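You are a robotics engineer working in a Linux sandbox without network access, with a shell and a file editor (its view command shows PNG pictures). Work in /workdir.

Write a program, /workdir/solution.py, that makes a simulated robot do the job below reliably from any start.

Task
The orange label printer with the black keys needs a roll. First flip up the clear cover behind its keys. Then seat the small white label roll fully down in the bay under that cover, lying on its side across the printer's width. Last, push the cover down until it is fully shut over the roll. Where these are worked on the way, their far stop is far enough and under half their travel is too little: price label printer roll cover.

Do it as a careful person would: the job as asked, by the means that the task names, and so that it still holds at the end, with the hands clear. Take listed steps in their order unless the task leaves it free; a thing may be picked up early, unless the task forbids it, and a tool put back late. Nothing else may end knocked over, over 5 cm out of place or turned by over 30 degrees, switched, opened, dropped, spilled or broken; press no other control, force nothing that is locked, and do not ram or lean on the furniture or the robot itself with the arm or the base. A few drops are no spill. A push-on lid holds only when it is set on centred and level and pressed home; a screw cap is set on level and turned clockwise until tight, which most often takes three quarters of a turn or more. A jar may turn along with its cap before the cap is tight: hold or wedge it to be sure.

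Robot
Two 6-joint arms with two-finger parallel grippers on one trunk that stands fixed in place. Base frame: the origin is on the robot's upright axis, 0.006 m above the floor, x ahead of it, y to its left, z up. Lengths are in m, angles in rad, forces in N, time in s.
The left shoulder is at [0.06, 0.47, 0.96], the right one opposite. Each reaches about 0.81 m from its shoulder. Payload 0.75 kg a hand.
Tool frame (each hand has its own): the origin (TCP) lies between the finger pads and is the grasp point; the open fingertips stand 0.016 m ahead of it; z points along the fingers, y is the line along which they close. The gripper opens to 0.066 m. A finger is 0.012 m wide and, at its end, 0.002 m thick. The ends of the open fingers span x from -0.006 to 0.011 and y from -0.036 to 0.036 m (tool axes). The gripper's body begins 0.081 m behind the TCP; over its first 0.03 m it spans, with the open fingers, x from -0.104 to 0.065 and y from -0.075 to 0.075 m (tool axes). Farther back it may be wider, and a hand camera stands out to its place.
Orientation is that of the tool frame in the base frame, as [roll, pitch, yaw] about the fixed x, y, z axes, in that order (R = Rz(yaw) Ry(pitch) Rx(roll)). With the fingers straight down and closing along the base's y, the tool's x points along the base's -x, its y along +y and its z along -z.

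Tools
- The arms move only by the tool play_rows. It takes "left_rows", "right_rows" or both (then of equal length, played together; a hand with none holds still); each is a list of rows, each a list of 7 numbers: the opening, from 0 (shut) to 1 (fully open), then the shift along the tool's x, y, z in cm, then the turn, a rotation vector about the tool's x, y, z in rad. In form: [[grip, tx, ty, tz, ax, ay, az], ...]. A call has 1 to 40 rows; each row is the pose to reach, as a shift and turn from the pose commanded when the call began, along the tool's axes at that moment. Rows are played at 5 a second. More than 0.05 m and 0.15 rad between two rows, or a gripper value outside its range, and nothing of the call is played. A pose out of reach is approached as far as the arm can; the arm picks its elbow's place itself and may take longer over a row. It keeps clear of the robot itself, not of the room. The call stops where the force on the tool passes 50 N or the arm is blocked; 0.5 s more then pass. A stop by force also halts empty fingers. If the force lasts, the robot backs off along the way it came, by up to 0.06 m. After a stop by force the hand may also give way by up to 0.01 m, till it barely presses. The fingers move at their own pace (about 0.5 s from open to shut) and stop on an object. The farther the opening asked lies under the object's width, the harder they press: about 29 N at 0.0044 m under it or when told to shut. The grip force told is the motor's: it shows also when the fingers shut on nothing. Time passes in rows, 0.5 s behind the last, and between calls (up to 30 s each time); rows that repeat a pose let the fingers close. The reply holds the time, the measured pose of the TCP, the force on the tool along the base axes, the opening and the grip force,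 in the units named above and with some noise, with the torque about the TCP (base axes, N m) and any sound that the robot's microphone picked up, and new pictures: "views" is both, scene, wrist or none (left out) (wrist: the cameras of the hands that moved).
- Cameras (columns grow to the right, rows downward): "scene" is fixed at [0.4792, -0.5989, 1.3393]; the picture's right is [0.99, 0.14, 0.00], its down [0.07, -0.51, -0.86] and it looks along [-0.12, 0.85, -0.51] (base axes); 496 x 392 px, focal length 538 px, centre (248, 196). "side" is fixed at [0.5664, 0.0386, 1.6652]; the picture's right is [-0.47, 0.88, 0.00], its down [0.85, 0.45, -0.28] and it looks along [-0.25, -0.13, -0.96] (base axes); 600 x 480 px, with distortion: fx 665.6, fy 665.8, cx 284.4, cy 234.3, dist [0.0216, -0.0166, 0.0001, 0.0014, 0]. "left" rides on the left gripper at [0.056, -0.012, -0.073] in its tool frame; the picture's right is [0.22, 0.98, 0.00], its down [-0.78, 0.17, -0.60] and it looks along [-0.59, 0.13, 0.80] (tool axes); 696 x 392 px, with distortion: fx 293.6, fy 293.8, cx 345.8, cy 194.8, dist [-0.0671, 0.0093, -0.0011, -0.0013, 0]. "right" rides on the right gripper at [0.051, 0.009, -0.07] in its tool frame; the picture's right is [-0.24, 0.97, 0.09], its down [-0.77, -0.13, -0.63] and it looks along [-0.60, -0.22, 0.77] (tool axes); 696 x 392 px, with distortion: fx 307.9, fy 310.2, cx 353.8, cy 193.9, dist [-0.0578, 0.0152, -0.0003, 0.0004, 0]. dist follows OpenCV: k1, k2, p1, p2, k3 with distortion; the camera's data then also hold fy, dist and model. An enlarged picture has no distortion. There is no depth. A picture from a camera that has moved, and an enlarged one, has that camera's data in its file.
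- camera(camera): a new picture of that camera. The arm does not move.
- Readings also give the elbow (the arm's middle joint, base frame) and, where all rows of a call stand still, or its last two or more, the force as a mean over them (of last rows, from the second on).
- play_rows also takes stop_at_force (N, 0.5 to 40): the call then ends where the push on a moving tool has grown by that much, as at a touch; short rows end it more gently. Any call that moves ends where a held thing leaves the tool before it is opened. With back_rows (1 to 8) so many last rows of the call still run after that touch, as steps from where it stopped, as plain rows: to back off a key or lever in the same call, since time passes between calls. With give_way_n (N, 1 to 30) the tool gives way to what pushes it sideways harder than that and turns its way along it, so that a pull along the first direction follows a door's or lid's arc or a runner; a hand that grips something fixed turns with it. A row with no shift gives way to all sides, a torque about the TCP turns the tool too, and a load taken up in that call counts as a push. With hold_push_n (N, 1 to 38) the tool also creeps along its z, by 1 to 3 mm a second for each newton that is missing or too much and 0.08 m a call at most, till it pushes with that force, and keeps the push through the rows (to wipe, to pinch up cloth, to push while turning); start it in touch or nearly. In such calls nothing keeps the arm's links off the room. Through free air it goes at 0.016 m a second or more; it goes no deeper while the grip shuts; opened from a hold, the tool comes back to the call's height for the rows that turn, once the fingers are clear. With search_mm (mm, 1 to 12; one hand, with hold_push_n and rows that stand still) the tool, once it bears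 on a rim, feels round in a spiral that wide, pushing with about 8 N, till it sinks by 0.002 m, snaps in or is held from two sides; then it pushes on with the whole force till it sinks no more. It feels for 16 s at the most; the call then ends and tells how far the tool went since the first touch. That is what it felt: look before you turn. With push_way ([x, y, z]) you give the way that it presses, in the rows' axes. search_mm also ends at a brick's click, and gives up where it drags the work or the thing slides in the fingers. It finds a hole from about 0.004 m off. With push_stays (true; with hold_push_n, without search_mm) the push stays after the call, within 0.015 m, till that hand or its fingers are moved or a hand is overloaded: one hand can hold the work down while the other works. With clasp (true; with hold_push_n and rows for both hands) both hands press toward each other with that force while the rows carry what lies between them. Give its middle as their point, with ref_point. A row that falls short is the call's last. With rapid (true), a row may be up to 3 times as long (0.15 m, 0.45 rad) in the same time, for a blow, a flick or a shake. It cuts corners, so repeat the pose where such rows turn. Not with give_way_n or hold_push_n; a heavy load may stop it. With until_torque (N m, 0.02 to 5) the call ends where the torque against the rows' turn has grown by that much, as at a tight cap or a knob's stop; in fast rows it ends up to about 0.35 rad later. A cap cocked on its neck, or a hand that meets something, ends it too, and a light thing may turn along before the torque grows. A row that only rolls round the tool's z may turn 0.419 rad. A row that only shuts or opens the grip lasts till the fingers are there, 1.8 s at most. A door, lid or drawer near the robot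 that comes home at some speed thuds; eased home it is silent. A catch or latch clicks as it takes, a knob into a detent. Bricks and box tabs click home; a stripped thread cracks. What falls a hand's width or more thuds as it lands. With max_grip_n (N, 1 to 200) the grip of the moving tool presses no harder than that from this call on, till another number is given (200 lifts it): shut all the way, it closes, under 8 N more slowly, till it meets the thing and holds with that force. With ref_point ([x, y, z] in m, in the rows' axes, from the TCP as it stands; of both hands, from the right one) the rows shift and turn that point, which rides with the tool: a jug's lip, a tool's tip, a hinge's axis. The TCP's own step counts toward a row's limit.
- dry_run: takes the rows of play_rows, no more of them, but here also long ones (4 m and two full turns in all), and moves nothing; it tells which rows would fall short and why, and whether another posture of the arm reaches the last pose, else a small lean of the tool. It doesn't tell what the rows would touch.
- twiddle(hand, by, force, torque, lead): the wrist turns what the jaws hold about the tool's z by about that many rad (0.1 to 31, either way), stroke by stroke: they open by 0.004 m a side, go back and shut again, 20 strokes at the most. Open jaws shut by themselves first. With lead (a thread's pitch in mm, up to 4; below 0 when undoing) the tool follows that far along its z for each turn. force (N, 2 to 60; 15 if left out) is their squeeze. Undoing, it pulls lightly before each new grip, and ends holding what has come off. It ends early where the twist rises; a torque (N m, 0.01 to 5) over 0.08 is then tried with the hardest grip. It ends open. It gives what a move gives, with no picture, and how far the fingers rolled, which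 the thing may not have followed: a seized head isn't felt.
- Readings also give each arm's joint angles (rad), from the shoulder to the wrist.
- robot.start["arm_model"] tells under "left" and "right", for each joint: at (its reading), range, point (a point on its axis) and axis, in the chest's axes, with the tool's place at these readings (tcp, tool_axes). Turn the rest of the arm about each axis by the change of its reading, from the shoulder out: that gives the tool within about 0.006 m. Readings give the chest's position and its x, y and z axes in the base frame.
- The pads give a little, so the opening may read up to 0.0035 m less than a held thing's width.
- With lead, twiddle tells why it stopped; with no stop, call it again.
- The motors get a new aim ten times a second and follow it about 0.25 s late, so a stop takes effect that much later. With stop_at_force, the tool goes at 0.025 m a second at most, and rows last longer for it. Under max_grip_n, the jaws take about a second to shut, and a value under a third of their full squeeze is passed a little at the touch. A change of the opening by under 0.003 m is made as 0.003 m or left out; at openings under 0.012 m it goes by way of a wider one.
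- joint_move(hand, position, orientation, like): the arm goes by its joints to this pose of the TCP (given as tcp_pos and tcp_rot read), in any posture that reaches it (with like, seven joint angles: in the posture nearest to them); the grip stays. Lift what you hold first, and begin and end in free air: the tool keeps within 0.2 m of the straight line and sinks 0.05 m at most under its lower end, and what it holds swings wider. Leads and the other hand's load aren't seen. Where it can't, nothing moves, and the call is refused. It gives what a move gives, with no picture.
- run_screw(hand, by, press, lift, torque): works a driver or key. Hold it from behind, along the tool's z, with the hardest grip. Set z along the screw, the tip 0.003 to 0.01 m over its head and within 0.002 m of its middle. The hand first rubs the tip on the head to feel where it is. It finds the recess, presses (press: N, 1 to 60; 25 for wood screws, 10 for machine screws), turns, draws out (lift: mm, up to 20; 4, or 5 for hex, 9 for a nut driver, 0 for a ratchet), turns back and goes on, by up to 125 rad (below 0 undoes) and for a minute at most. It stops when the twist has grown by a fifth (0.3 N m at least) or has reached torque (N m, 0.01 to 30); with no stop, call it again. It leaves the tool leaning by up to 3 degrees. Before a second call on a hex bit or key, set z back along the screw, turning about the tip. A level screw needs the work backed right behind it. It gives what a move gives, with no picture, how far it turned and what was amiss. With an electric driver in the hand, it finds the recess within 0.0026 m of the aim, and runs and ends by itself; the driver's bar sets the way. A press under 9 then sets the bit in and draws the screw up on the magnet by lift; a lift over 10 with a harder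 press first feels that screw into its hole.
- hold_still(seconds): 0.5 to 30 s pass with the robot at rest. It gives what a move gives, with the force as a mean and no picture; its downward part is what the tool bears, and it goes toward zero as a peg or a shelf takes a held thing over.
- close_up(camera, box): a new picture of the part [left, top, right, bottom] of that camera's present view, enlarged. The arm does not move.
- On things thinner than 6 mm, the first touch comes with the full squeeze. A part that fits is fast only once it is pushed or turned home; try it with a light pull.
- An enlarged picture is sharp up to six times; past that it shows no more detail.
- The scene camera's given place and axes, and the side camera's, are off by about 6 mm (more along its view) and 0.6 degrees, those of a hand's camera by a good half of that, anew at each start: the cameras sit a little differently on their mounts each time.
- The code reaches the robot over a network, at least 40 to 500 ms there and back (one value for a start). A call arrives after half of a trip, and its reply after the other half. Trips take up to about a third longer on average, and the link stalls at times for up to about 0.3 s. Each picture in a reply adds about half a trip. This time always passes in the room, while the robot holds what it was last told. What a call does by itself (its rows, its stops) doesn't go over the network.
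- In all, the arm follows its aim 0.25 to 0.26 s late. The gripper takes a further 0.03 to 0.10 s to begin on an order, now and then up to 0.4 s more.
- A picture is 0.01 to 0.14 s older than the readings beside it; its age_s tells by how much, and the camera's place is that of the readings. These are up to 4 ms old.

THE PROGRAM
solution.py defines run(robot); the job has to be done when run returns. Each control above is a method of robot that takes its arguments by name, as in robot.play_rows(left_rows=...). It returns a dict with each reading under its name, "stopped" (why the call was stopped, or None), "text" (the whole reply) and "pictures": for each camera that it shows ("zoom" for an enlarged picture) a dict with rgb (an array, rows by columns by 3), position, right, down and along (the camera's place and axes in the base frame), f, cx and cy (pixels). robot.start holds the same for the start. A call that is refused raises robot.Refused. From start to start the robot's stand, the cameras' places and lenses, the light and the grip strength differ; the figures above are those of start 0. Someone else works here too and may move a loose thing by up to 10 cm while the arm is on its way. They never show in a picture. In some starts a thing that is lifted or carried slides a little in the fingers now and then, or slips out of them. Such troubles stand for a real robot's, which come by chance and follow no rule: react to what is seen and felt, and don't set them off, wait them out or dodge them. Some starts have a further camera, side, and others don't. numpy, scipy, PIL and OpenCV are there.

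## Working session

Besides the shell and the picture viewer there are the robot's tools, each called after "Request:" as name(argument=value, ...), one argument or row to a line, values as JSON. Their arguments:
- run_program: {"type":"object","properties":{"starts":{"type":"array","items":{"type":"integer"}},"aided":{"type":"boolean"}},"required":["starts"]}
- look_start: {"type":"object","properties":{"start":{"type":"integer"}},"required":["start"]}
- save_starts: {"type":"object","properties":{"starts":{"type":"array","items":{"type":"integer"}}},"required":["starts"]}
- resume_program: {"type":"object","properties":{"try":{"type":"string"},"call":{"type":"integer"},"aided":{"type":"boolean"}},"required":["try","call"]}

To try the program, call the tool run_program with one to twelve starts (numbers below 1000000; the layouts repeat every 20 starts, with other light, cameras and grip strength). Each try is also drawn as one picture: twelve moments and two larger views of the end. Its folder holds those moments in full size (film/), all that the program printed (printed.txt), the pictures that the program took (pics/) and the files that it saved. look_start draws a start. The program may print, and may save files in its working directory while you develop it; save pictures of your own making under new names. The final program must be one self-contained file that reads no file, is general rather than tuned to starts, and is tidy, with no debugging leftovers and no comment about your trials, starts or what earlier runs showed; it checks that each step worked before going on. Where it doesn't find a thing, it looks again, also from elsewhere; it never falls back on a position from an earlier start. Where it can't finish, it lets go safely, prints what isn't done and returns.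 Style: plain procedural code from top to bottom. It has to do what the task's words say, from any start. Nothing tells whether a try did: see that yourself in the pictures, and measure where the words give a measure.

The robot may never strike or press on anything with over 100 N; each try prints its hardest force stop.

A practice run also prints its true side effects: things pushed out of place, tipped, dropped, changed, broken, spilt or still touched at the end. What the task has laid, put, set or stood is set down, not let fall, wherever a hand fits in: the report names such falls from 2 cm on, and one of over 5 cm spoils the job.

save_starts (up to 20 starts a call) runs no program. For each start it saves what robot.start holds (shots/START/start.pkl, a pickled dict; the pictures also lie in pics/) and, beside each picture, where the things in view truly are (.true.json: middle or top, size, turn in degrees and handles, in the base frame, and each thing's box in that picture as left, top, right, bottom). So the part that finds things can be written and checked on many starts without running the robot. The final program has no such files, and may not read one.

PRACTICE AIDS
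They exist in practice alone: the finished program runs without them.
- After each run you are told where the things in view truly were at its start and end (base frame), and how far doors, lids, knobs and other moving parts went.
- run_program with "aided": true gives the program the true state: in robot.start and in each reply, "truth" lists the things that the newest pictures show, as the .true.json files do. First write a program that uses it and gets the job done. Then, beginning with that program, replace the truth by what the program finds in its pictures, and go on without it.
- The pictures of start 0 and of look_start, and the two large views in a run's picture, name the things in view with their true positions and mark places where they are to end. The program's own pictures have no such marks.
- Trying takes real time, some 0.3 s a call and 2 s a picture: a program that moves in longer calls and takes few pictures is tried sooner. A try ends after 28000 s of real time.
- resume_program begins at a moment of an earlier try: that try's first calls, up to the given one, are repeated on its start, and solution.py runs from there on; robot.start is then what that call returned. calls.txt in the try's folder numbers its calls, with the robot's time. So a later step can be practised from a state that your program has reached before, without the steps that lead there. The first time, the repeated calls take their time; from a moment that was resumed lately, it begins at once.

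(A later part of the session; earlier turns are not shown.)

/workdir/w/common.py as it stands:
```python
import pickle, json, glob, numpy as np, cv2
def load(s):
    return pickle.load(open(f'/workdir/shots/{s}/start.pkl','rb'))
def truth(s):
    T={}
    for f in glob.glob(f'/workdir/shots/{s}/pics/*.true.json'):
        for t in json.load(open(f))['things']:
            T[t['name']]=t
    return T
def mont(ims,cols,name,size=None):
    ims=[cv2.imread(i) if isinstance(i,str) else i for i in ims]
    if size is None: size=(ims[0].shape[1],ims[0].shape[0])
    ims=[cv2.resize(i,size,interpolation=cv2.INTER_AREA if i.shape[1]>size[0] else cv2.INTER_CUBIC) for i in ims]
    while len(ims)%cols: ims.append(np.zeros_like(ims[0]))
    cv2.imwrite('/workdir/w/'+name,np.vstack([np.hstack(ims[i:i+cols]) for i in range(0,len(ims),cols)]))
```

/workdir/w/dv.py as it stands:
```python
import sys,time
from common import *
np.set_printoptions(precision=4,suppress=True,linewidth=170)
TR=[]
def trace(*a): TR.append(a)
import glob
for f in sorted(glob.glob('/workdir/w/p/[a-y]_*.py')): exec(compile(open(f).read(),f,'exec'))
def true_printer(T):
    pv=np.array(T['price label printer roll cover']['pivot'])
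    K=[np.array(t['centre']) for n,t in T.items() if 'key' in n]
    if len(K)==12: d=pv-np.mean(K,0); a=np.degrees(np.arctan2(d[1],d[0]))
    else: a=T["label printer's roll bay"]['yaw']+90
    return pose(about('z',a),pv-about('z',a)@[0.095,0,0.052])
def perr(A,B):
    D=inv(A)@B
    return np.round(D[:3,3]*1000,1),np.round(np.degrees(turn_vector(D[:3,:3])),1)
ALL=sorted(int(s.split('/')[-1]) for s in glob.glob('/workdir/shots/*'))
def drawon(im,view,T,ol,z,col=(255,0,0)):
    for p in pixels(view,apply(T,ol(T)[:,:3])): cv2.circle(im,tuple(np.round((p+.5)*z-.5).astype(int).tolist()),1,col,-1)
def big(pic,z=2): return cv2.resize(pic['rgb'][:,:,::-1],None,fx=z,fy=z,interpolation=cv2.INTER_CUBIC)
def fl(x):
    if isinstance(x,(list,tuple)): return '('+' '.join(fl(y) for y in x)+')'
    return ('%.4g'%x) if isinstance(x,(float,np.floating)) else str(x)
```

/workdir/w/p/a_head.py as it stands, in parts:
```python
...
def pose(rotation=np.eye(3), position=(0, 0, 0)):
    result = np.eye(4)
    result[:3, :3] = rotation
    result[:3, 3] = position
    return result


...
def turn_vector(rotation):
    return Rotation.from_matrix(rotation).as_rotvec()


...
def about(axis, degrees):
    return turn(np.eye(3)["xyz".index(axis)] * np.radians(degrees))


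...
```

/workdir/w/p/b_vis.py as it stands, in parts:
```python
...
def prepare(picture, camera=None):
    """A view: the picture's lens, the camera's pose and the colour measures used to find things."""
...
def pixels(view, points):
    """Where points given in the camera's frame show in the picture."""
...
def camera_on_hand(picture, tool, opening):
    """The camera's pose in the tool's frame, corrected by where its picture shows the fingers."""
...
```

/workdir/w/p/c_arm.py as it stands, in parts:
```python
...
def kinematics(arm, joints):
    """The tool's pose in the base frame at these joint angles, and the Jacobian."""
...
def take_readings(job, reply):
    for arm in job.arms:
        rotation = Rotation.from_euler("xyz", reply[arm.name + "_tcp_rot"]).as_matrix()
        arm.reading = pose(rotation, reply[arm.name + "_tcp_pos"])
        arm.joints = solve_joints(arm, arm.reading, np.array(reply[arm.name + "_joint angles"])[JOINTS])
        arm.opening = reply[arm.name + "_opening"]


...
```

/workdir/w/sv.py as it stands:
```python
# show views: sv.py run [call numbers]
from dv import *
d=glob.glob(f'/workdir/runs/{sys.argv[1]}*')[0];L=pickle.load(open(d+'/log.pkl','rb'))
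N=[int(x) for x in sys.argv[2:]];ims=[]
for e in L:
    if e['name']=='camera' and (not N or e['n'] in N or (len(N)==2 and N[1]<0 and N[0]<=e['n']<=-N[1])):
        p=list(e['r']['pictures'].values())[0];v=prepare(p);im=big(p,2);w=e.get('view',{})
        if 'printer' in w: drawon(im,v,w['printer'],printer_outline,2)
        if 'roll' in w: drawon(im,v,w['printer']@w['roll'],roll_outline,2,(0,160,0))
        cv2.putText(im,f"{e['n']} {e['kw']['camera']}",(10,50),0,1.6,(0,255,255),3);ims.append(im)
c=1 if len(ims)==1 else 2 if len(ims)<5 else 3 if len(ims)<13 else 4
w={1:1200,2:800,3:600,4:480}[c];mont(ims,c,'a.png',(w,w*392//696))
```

```bash
cd /workdir/w && cat ../runs/010_start1/out.txt | sed -n '8,100p' | grep -v '^  File\|^    ' | sed 's/ t [0-9.]* tip//'; python sv.py 010 17 -100
```

```text
  8 approac/m r (-57 1 108) err (-0.6 -0.9 -2.6) ++--++ (4 -6 -12 -8 0 9) F (-5 -14 1) 0.046
  9   sight right 276 0.91 (5.3 -4.3 -0.8) (5 -4 4) (2.4 0.4 -1.4)
 10 approac/m r (-9 3 88) err (-0.4 1.6 0.4) -+-+-- (-3 -6 -6 -8 -10 9) F (-9 -11 2) 0.046
 11   sight right 185 0.8 (-0.4 0.6 -1) (4 -4 3) (2.3 0.6 -1.2)
 12 settle/m r (18 1 75) err (-0.7 -0.9 -0.1) -+-+-- (-1 -2 -16 -9 -1 10) F (-9 -11 3) 0.046
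 13 grip right 0 0.0293
 14       true ((0 (0.519 -0.032 0.857)) (0.444 0.102 0.818))
 15 approac/m l (0 150 120) err (-0.2 0 0.5) -+-++- (-7 2 -16 11 7 -9) F (-11 6 1) 0
 16   sight left 230 0.89 (8.1 1 4.3) (2 10 10) (0.5 -1.9 2.4)
 17 approac/m l (1 89 80) err (1.4 -0.8 0.4) ++-+-- (2 -1 -9 22 0 -18) F (-10 9 4) 0
 18   sight left 188 0.76 (3 1.5 0.9) (5 12 11) (-0.6 -2.2 2.6)
 19 approac/m l (0 56 62) err (-0.1 1.2 -1.9) ++-++- (2 -1 -17 6 10 0) F (-10 10 6) 0
 20   sight left 160 0.65 (1.8 0.6 0.1) (7 12 11) (-0.8 -2.2 2.8)
 21 unlatch/m l (0 29 53) err (-0.4 -1.5 0.5) ++---+ (0 -2 -10 3 1 -2) F (-10 11 6) 0
 22 unlatch/p l (-7 27 50) err (-7 -1.5 -1.9) 000000 (0 67 42 -71 -66 0) F (2 -9 25) 0
 23 unlatch/m r (19 1 76) err (-1.6 -0.6 -3.2) ---++- (-3 -42 -21 0 4 -9) F (0 -4 -14) 0.0293
 24 unlatch/m r (20 1 79) err (-1.9 -0.6 -3.5) ---++- (-5 -43 -19 5 -3 -22) F (-3 -3 -10) 0.0293
 25 unlatch/m r (21 1 81) err (-2.6 -0.9 -5.5) ---++- (-4 -45 -19 -8 -3 -16) F (-4 -4 -10) 0.0293
 26 unlatch/m r (23 1 84) err (-3.1 -0.9 -5.8) ---++- (-5 -46 -17 -12 -9 -20) F (-4 -4 -11) 0.0293
 27 unlatch/m r (24 0 86) err (-4.2 -1.1 -7.8) ---+-- (-5 -47 -21 -19 -11 -19) F (-5 2 -6) 0.0293
 28 unlatch/m r (27 1 90) err (-4.2 -1.1 -6.5) ---++- (-6 -46 -17 -20 -14 -35) F (-9 -9 -10) 0.0293
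 29 unlatch/m r (29 1 94) err (-4.2 -1.1 -6.2) ---+-- (-6 -44 -20 -15 -15 -52) F (-7 -6 -8) 0.0293
 30 unlatch/m r (32 1 97) err (-4.8 -1.1 -6) ---+-- (-5 -42 -21 -22 -15 -58) F (-11 -8 -8) 0.0293
 31 unlatch/m r (37 1 103) err (-3.1 -1 -3.1) -0-0-- (-4 -40 -18 -17 -14 -74) F (-3 0 -5) 0.0293
 32 unlatch/m r (38 1 104) err (-4.4 -0.5 -4.5) -+-+-- (-6 -4 -19 -19 -16 -72) F (-16 -15 4) 0.0289
 33 unlatch/m r (41 3 106) err (-4.8 0.8 -5.6) -+-+-- (-7 -7 -19 -18 -12 -62) F (-18 -17 2) 0.0289
 34       true ((25.2 (0.521 -0.029 0.857)) (0.444 0.102 0.818))
 35 unlatch/m l (-80 161 198) err (-0.3 0.8 -1.7) ++--++ (3 -1 -20 -5 10 2) F (-7 12 -6) 0
 36 grip right 0.046 0.0456
 37 unlatch/m r (-82 -161 199) err (-1.7 -1 -0.7) --+++- (-7 -36 -1 5 0 -4) F (7 8 -4) 0.046
 38 approac/m r (-80 -161 201) err (-0.3 -0.6 1) -+-+0- (-4 0 -14 -1 -1 2) F (-10 -6 -5) 0.0659
 39       true ((26.2 (0.527 -0.034 0.856)) (0.444 0.102 0.818))
 39   sight right 347 1 (-15.1 7.3 2.3) (-11 4 5) (-1.1 1.8 -0.8)
 40 approac/m r (-82 -161 198) err (-1.5 -1.3 -1.7) -++--+ (-6 3 -8 -1 -1 -2) F (-2 0 4) 0.0659
 41   sight right 305 0.99 (-0.1 -0.3 -0.8) (-11 3 4) (-1.1 1.9 -0.9)
 41 tab 26.4 0.93 0.98
 42 approac/m r (-41 -10 97) err (-1.1 0.4 -2.7) ++--++ (2 -3 -14 -5 -1 3) F (-7 -14 0) 0.0659
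 43   sight right 245 0.96 (5.3 -4.2 -0.2) (-6 -1 4) (2.1 1.6 -0.8)
 44 grip right 0 0
 45 swing_c/m r (6 -12 68) err (1.6 -1.6 -0.6) -+---+ (-2 -3 -15 2 0 0) F (-7 -9 4) 0
 46 swing_c/m r (99 -9 103) err (1 -0.1 -1.4) -+---+ (-5 -8 -8 10 -10 -8) F (-7 -8 4) 0
 47       true ((89.5 (0.531 -0.03 0.856)) (0.444 0.102 0.818))
 48 swing_c/m r (60 -9 93) err (1.3 0.4 -4.3) +-+--+ (2 -50 6 -9 -10 10) F (12 15 -4) 0
 49 swing_c/m r (-79 -161 206) err (0.5 -0.8 6) ---++- (-2 -31 -16 2 6 -3) F (1 2 -8) 0
 50 approac/m r (-80 -161 203) err (0.1 -0.6 3.4) ++0++- (4 4 -13 2 2 0) F (-4 -5 0) 0.0659
 51       true ((90 (0.531 -0.03 0.856)) (0.444 0.102 0.818))
 51   sight right 352 1 (-14.1 5 0.7) (-20 4 5) (-0.7 1.8 0.5)
 52 approac/m r (-78 -162 200) err (2.1 -1.5 0) -+---- (2 0 -13 -3 -6 6) F (-10 -7 -3) 0.0659
 53   sight right 316 1 (-0.3 -0.5 -0.2) (-20 4 4) (-0.8 1.8 0.5)
 53 tab 91 0.95 1
 54 approac/m l (-80 161 203) err (-0.2 0.7 3.2) 0--00- (1 -36 -12 0 -1 -1) F (0 -1 -9) 0.0659
 55   sight left 309 0.95 (-20 2.4 -4.9) (-13 15 6) (2.7 1.6 5.7)
 56 approac/m l (-81 160 200) err (-0.8 0 -0.3) 0+---+ (-1 -3 -11 -5 -9 1) F (-8 13 -5) 0.0659
 57   sight left 300 0.95 (0.5 -0.1 -1.2) (-13 14 5) (2.5 1.7 5.6)
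 57 rolls ((0.95 (28 142 13) -2) (0.95 (28 142 13) -2) (0.43 (-16 17 58) 90))
 58 pick_ro/m l (-24 145 67) err (-1.5 1.6 -0.6) ++--++ (1 -1 -15 -11 5 6) F (-5 14 2) 0.0659
 59   roll 1 (-1.2 -10.5 4.4) (26.6 131.8 17.7) (0 0.5 -4.3)
 60 pick_ro/m l (14 131 34) err (3.4 -2.1 -0.7) -+---- (-2 -13 3 -9 -10 9) F (-9 13 3) 0.0659
 61   roll 0.95 (-0.6 3.8 -1) (26.1 135.6 16.7) (0 0.7 -4.1)
 62 settle/m l (30 134 12) err (0.6 -0.9 1.3) -+---+ (-1 -6 -4 -14 -3 11) F (-7 8 6) 0.0499
 63   roll 0.49 (0.5 4.1 -1.3) (26.6 139.7 15.4) (-0.1 1 2.3)
 64 settle/m l (29 143 9) err (-1.2 3.4 -0.5) ++-+++ (4 -2 -11 -3 2 10) F (-8 15 3) 0.0499
 65 settle/m l (31 140 9) err (0.6 0.5 -0.8) ++---0 (5 -4 -12 -10 -1 4) F (-9 15 6) 0.0499
 66 grip left 0 0.0257
 67 pick_ro/m l (29 139 33) err (-2 0.3 -6.5) 0--++- (1 -47 -15 2 8 -4) F (0 2 -10) 0.0257
 68       true ((90 (0.531 -0.03 0.856)) (0.441 0.103 0.841))
 68   roll 0.62 (0.9 2.7 -0.2) (25.5 142 38.6) (0.1 1.3 3.5)
 68   held (0.4 2.7 10.2) (-0.73 0.02 0.683) 0.0257
 69    >> left hand out of reach, approached as far as the arm can: row 17 (row 17: joint 4 at its end (1 is at the shoulder); short by 0.001 m and 0.105 rad)
 69 seat_ro/m l (26 128 54) err (-14.4 10.7 -46.5) ----++ (-103 -90 -155 -1975 97 1672) F (0 1 -9) 0.0257
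 70 approac/m l (39 97 53) err (-1.6 9.8 -48.1) -+--++ (-77 -69 -123 -2208 147 1918) F (-10 8 1) 0.0254
 71       true ((90 (0.531 -0.03 0.856)) (0.467 0.067 0.868))
 71   sight left 79 0.58 (8.5 1.7 1.9) (-4 16 7) (-1.3 -1.5 2.7)
 72    >> left hand out of reach, approached as far as the arm can: row 7 (row 7: the arm can't take that pose from this posture; short by 0.003 m and 0.035 rad)
 72 approac/m l (45 103 59) err (3.6 15.1 -41.5) ----++ (-75 -92 -164 -3518 313 3217) F (-1 -5 -5) 0.0254
 73       true ((90 (0.531 -0.03 0.856)) (0.463 0.072 0.872))
 73 Traceback (most recent call last):
```

View /workdir/w/a.png

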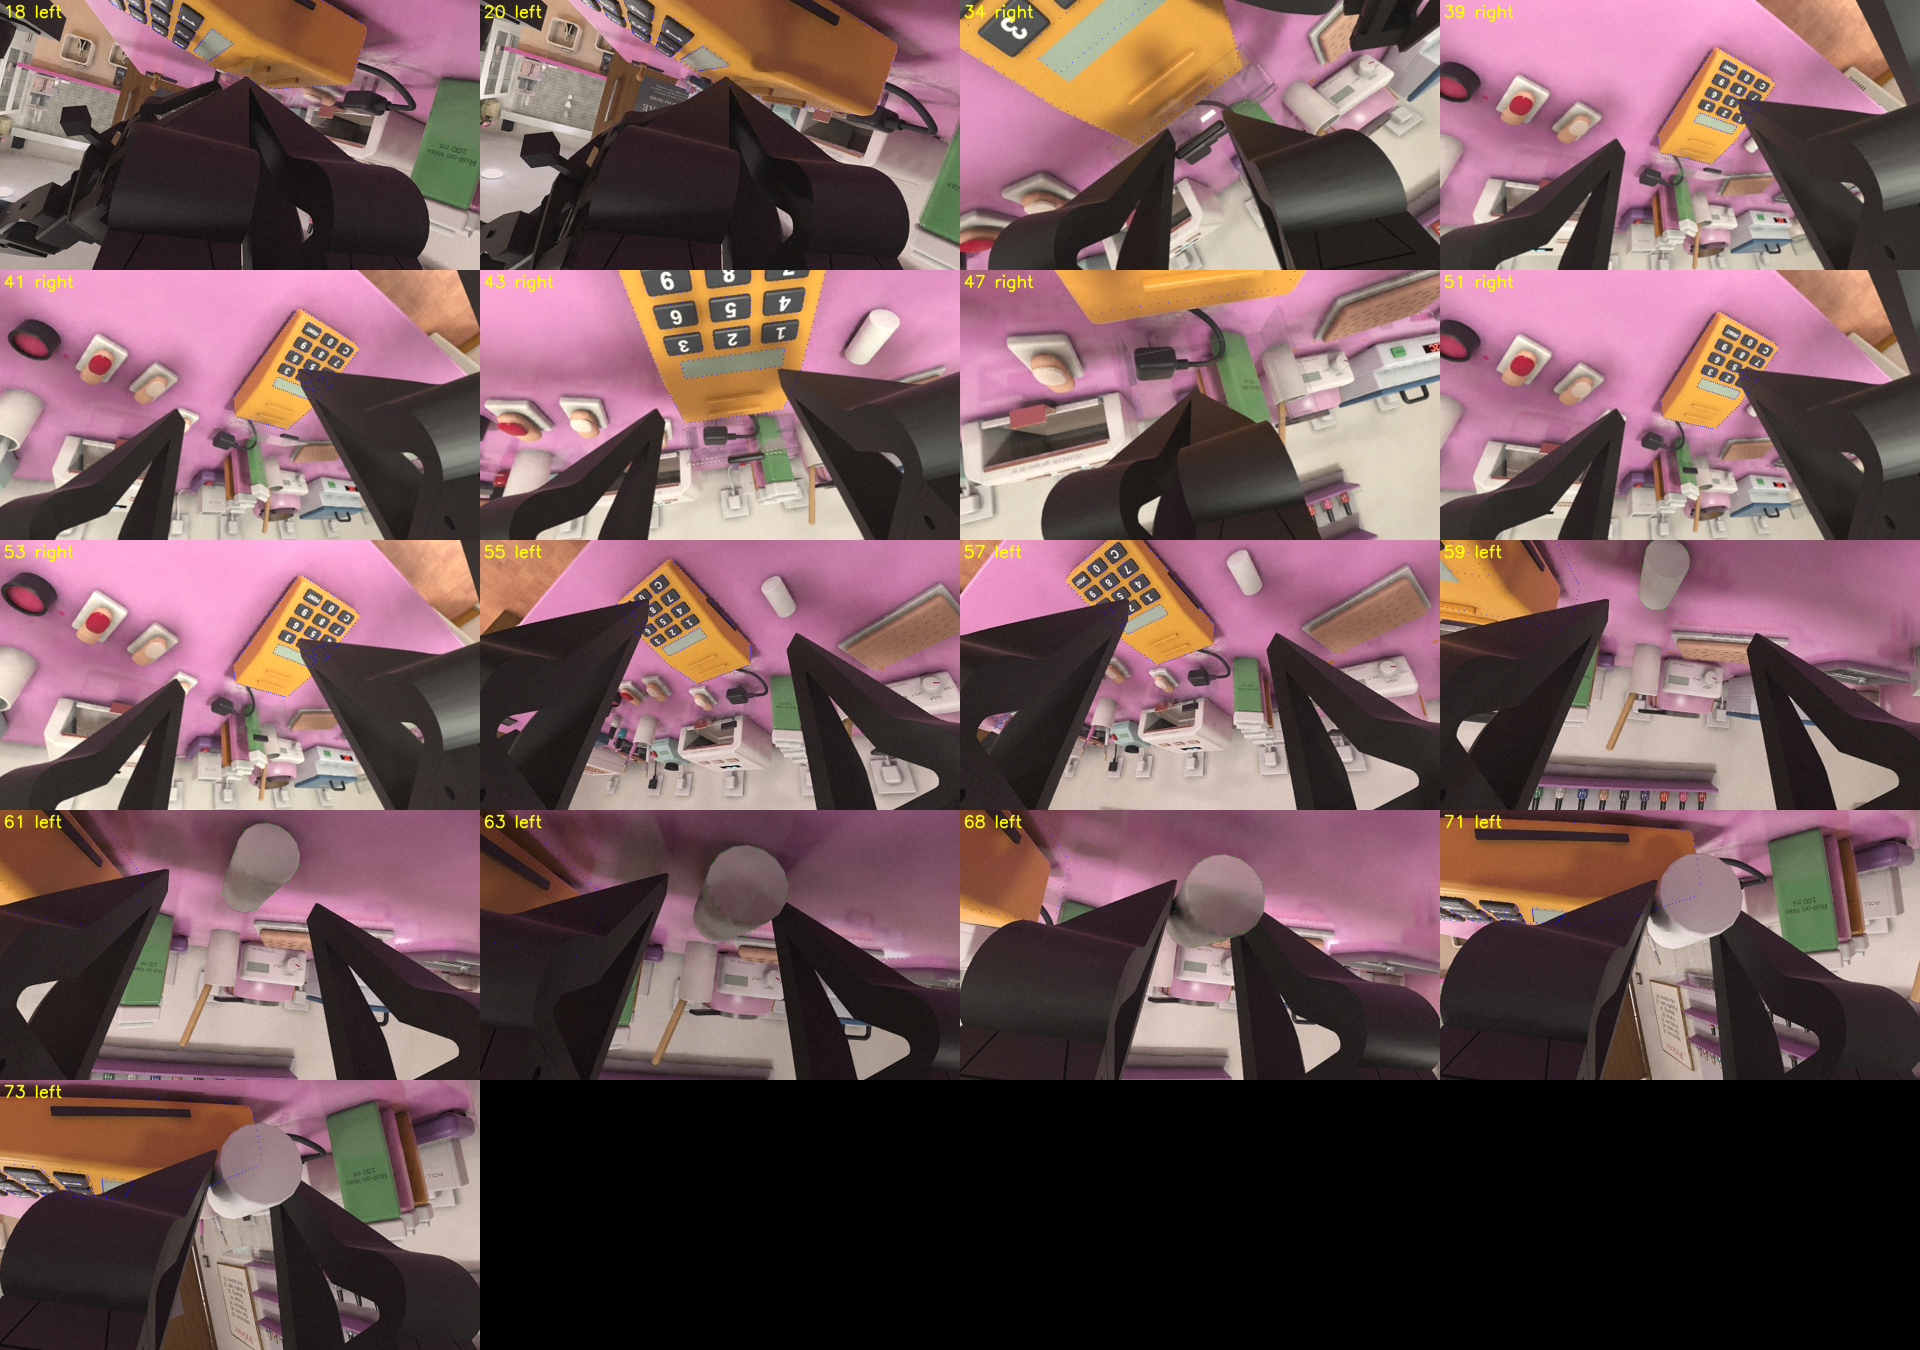

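```bash
cd /workdir/w && cat > t17.py <<'E'
from dv import *
L=pickle.load(open(glob.glob('../runs/010*')[0]+'/log.pkl','rb'));ims=[]
for e in L:
    if e['n'] in(61,63,68):
        p=e['r']['pictures']['left'];v=prepare(p);w=e['view'];T=w['printer']@w['roll']
        rgb=cv2.GaussianBlur(p['rgb'].astype(np.float32),(0,0),0.9)
        im=big(p,3);im=cv2.convertScaleAbs(im,alpha=1.4);drawon(im,v,T,roll_outline,3,(0,255,0))
        c=(pixels(v,T[:3,3])*3).astype(int);crop=lambda im:im[max(0,c[1]-300):c[1]+220,c[0]-260:c[0]+260]
        f2=(rgb.max(2)-rgb.min(2))/(rgb.max(2)+10)*500
        ims+=[crop(im)]+[crop(cv2.cvtColor(cv2.resize(np.clip(f,0,255).astype(np.uint8),None,fx=3,fy=3),cv2.COLOR_GRAY2BGR)) for f in((v.not_white+170)*2.5,f2)]
mont(ims,3,'a.png',(480,480))
E
python t17.py
```

```text
(no output)
```

View /workdir/w/a.png

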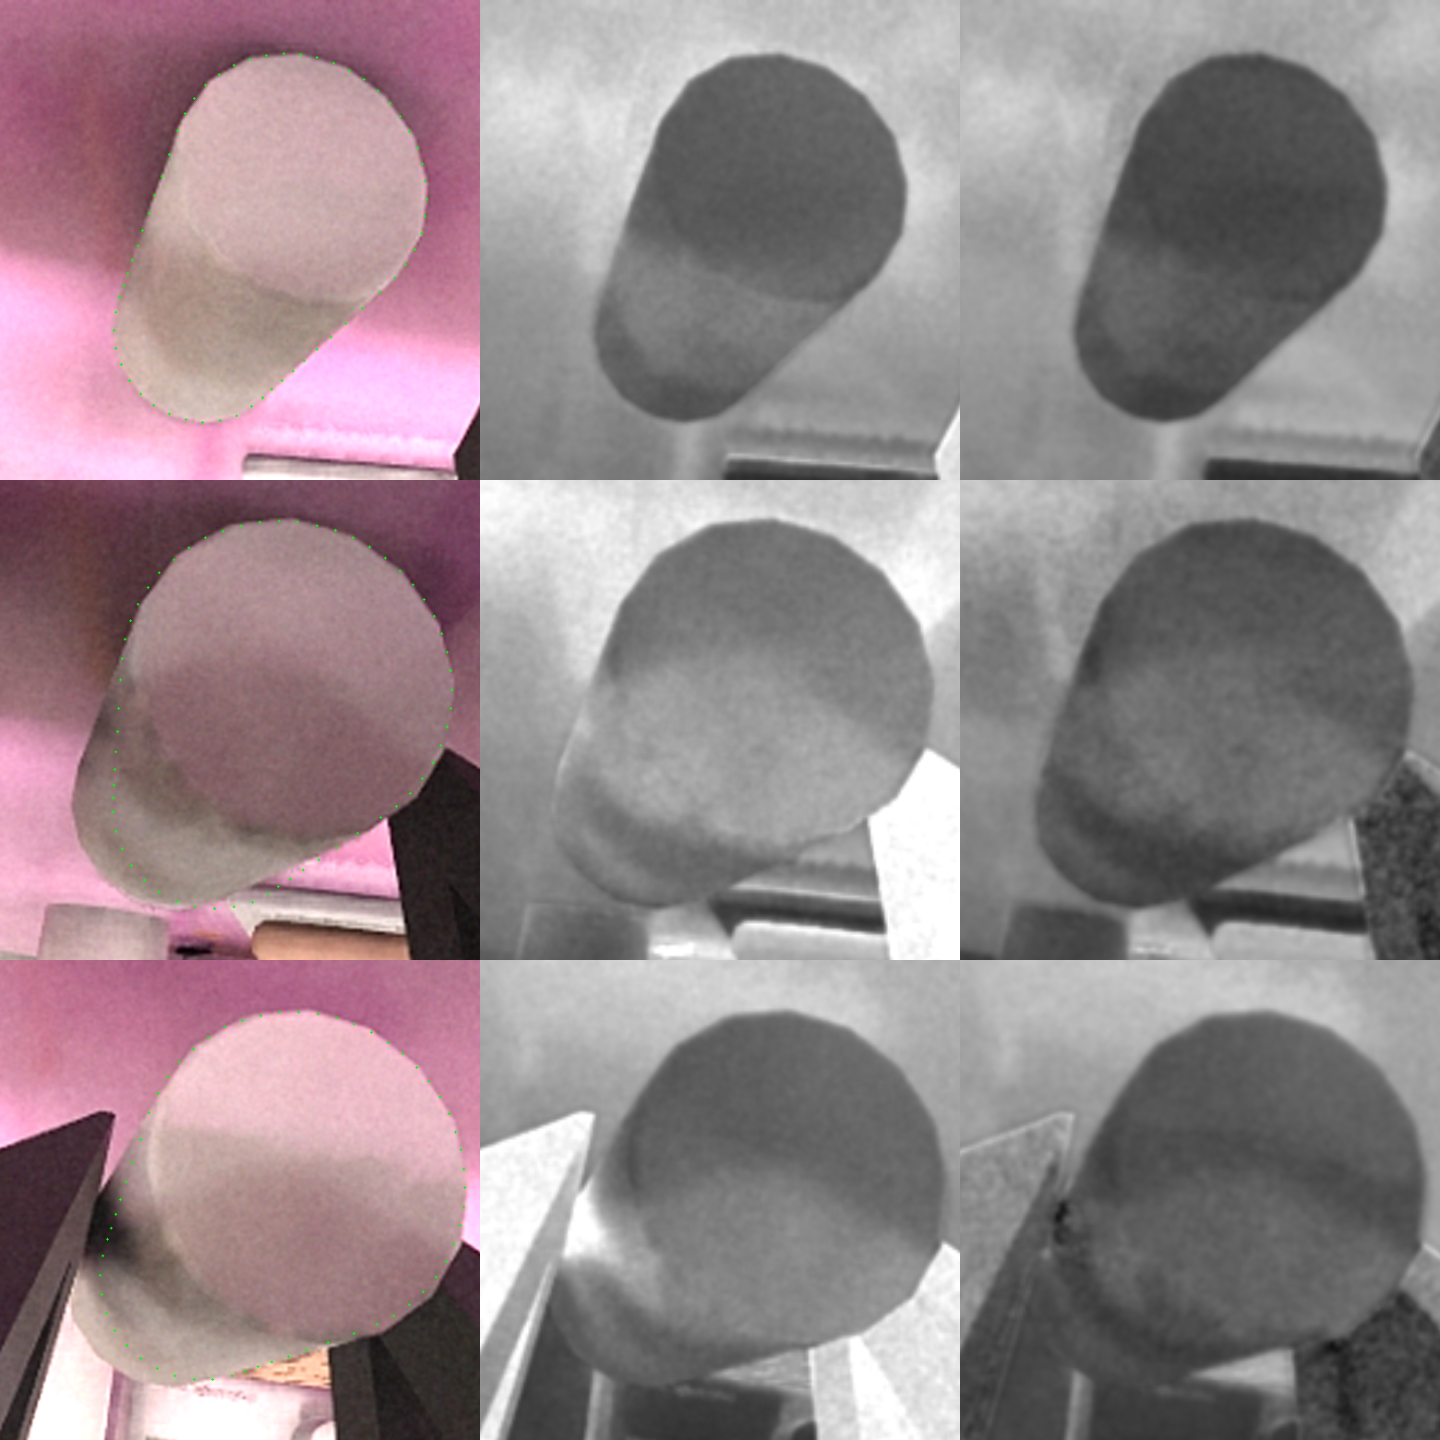

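```bash
cd /workdir/w && cat > t18.py <<'E'
from dv import *
def series(run):
    L=pickle.load(open(glob.glob(f'../runs/{run}*')[0]+'/log.pkl','rb'));out={'left':[],'right':[]}
    if isinstance(L[0],tuple):
        S=L[0][1];P=true_printer({x['name']:x for x in (S['truth']['things'] if isinstance(S['truth'],dict) else S['truth'])})
    else: S=L[0]['r']
    arms=[SimpleNamespace(name=n,model=S['arm_model'][n],chest=S['chest position']) for n in out];job=SimpleNamespace(arms=arms)
    for e in L:
        if isinstance(e,tuple):
            r=e[1]
            if 'P' in r:
                take_readings(job,r);h=list(r['pictures'])[0];a=arms[h=='right'];out[h].append((a,a.joints,P@inv(r['P'])@a.reading))
            continue
        if 't' in e['r']: take_readings(job,e['r'])
        if 'view' in e and e['n']<21 and e['n']!=14:
            h=e['kw']['camera'];a=arms[h=='right']
            if not hasattr(a,'mount'):
                j=SimpleNamespace(arms=[SimpleNamespace(**vars(a))]);take_readings(j,S);a.mount=camera_on_hand(S['pictures'][h],j.arms[0].reading,.066)
            P=pose(about('z',6.234),[.4204,-.03597,.8108])
            out[h].append((a,a.joints,P@inv(e['view']['printer'])@inv(a.mount)))
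    return out
for run in('010','008','007'):
  for h,D in series(run).items():
    for sq,ss in((None,0),(.03,.012),(.03,.006)):
        x=np.zeros(9);tw=np.eye(3);o=[]
        for a,q,T in D:
            for it in range(3):
                A,J=kinematics(a,q+x[:6]);A=pose(position=x[6:])@A@pose(tw)
                e=np.r_[T[:3,3]-A[:3,3],turn_vector(T[:3,:3]@A[:3,:3].T)]
                if it==0: o.append('%4.1f/%.1f'%(norm(e[:3])*1000,np.degrees(norm(e[3:]))))
                if sq is None: x[6:]+=e[:3];tw=tw@A[:3,:3].T@T[:3,:3]
                else: w=np.r_[[sq]*6,[ss]*3];x+=w*(np.linalg.pinv(np.c_[J,np.eye(6,3)]*w)@e)
        print(run,h[0],sq,ss,*o,np.round(x*1000).astype(int))
E
python t18.py
```

```text
010 l None 0 12.4/4.4  9.3/3.8  3.5/1.2  1.9/0.3 [ 0  0  0  0  0  0  7 12 11]
010 l 0.03 0.012 12.4/4.4  7.4/2.2  1.9/0.9  1.6/0.3 [ 13 -22  -6  43 -14 -64   5  19  -5]
010 l 0.03 0.006 12.4/4.4  7.3/1.4  1.1/0.5  0.6/0.1 [ -6 -25  13  55   1 -93   3  11  -3]
010 r None 0  4.5/2.8  7.0/4.1  1.3/0.2 [ 0  0  0  0  0  0  4 -4  3]
010 r 0.03 0.012  4.5/2.8  3.7/1.0  0.4/0.2 [  6   9  -2   3  38 -17   7   1  10]
010 r 0.03 0.006  4.5/2.8  1.3/0.4  0.3/0.1 [  5  10 -14  15  47 -31   6   0   7]
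008 l None 0 15.1/4.5  3.6/0.6  1.8/0.3  0.7/0.5 [  0   0   0   0   0   0 -16   3 -12]
008 l 0.03 0.012 15.1/4.5  3.1/0.3  1.0/0.2  1.0/0.4 [  0   1  23 -27 -65   0 -20  -8   3]
008 l 0.03 0.006 15.1/4.5  2.1/0.2  0.9/0.2  0.7/0.4 [ 21 -13  35 -15 -81   3 -12  -3   0]
008 r None 0  1.5/4.1  2.3/0.3  0.5/0.3  0.5/0.3  1.0/0.8 [ 0  0  0  0  0  0 -4  1  0]
008 r 0.03 0.012  1.5/4.1  1.0/0.3  0.5/0.2  0.5/0.4  0.9/0.8 [ 18   1   4 -18   4 -31   2  -3   0]
008 r 0.03 0.006  1.5/4.1  1.3/0.2  0.5/0.3  0.4/0.4  0.9/0.8 [ 14  -2   6 -18   2 -34   1  -2   0]
007 l None 0 17.8/4.7  2.8/0.4  1.0/0.3  0.3/0.2  2.0/0.3 [  0   0   0   0   0   0 -15   3 -12]
007 l 0.03 0.012 17.8/4.7  2.5/0.3  1.0/0.2  0.5/0.2  0.6/0.2 [ -2   0  25 -22 -73   1 -21 -10   4]
007 l 0.03 0.006 17.8/4.7  1.7/0.3  0.5/0.2  0.3/0.2  0.8/0.2 [ 21 -16  38  -9 -91   3 -12  -4   0]
007 r None 0  1.7/4.1  2.1/0.3  0.4/0.1 11.5/2.7  8.5/0.7  3.1/0.9 [ 0  0  0  0  0  0 -3  0  0]
007 r 0.03 0.012  1.7/4.1  0.9/0.3  0.3/0.1 11.2/2.8  8.8/0.6  3.0/0.9 [ 21  -5   1 -33 -10 -33   2  -9  -5]
007 r 0.03 0.006  1.7/4.1  1.1/0.1  0.3/0.1 11.2/2.7  9.0/0.6  3.0/0.9 [ 14  -8  11 -39 -19 -31   0  -6  -4]
```

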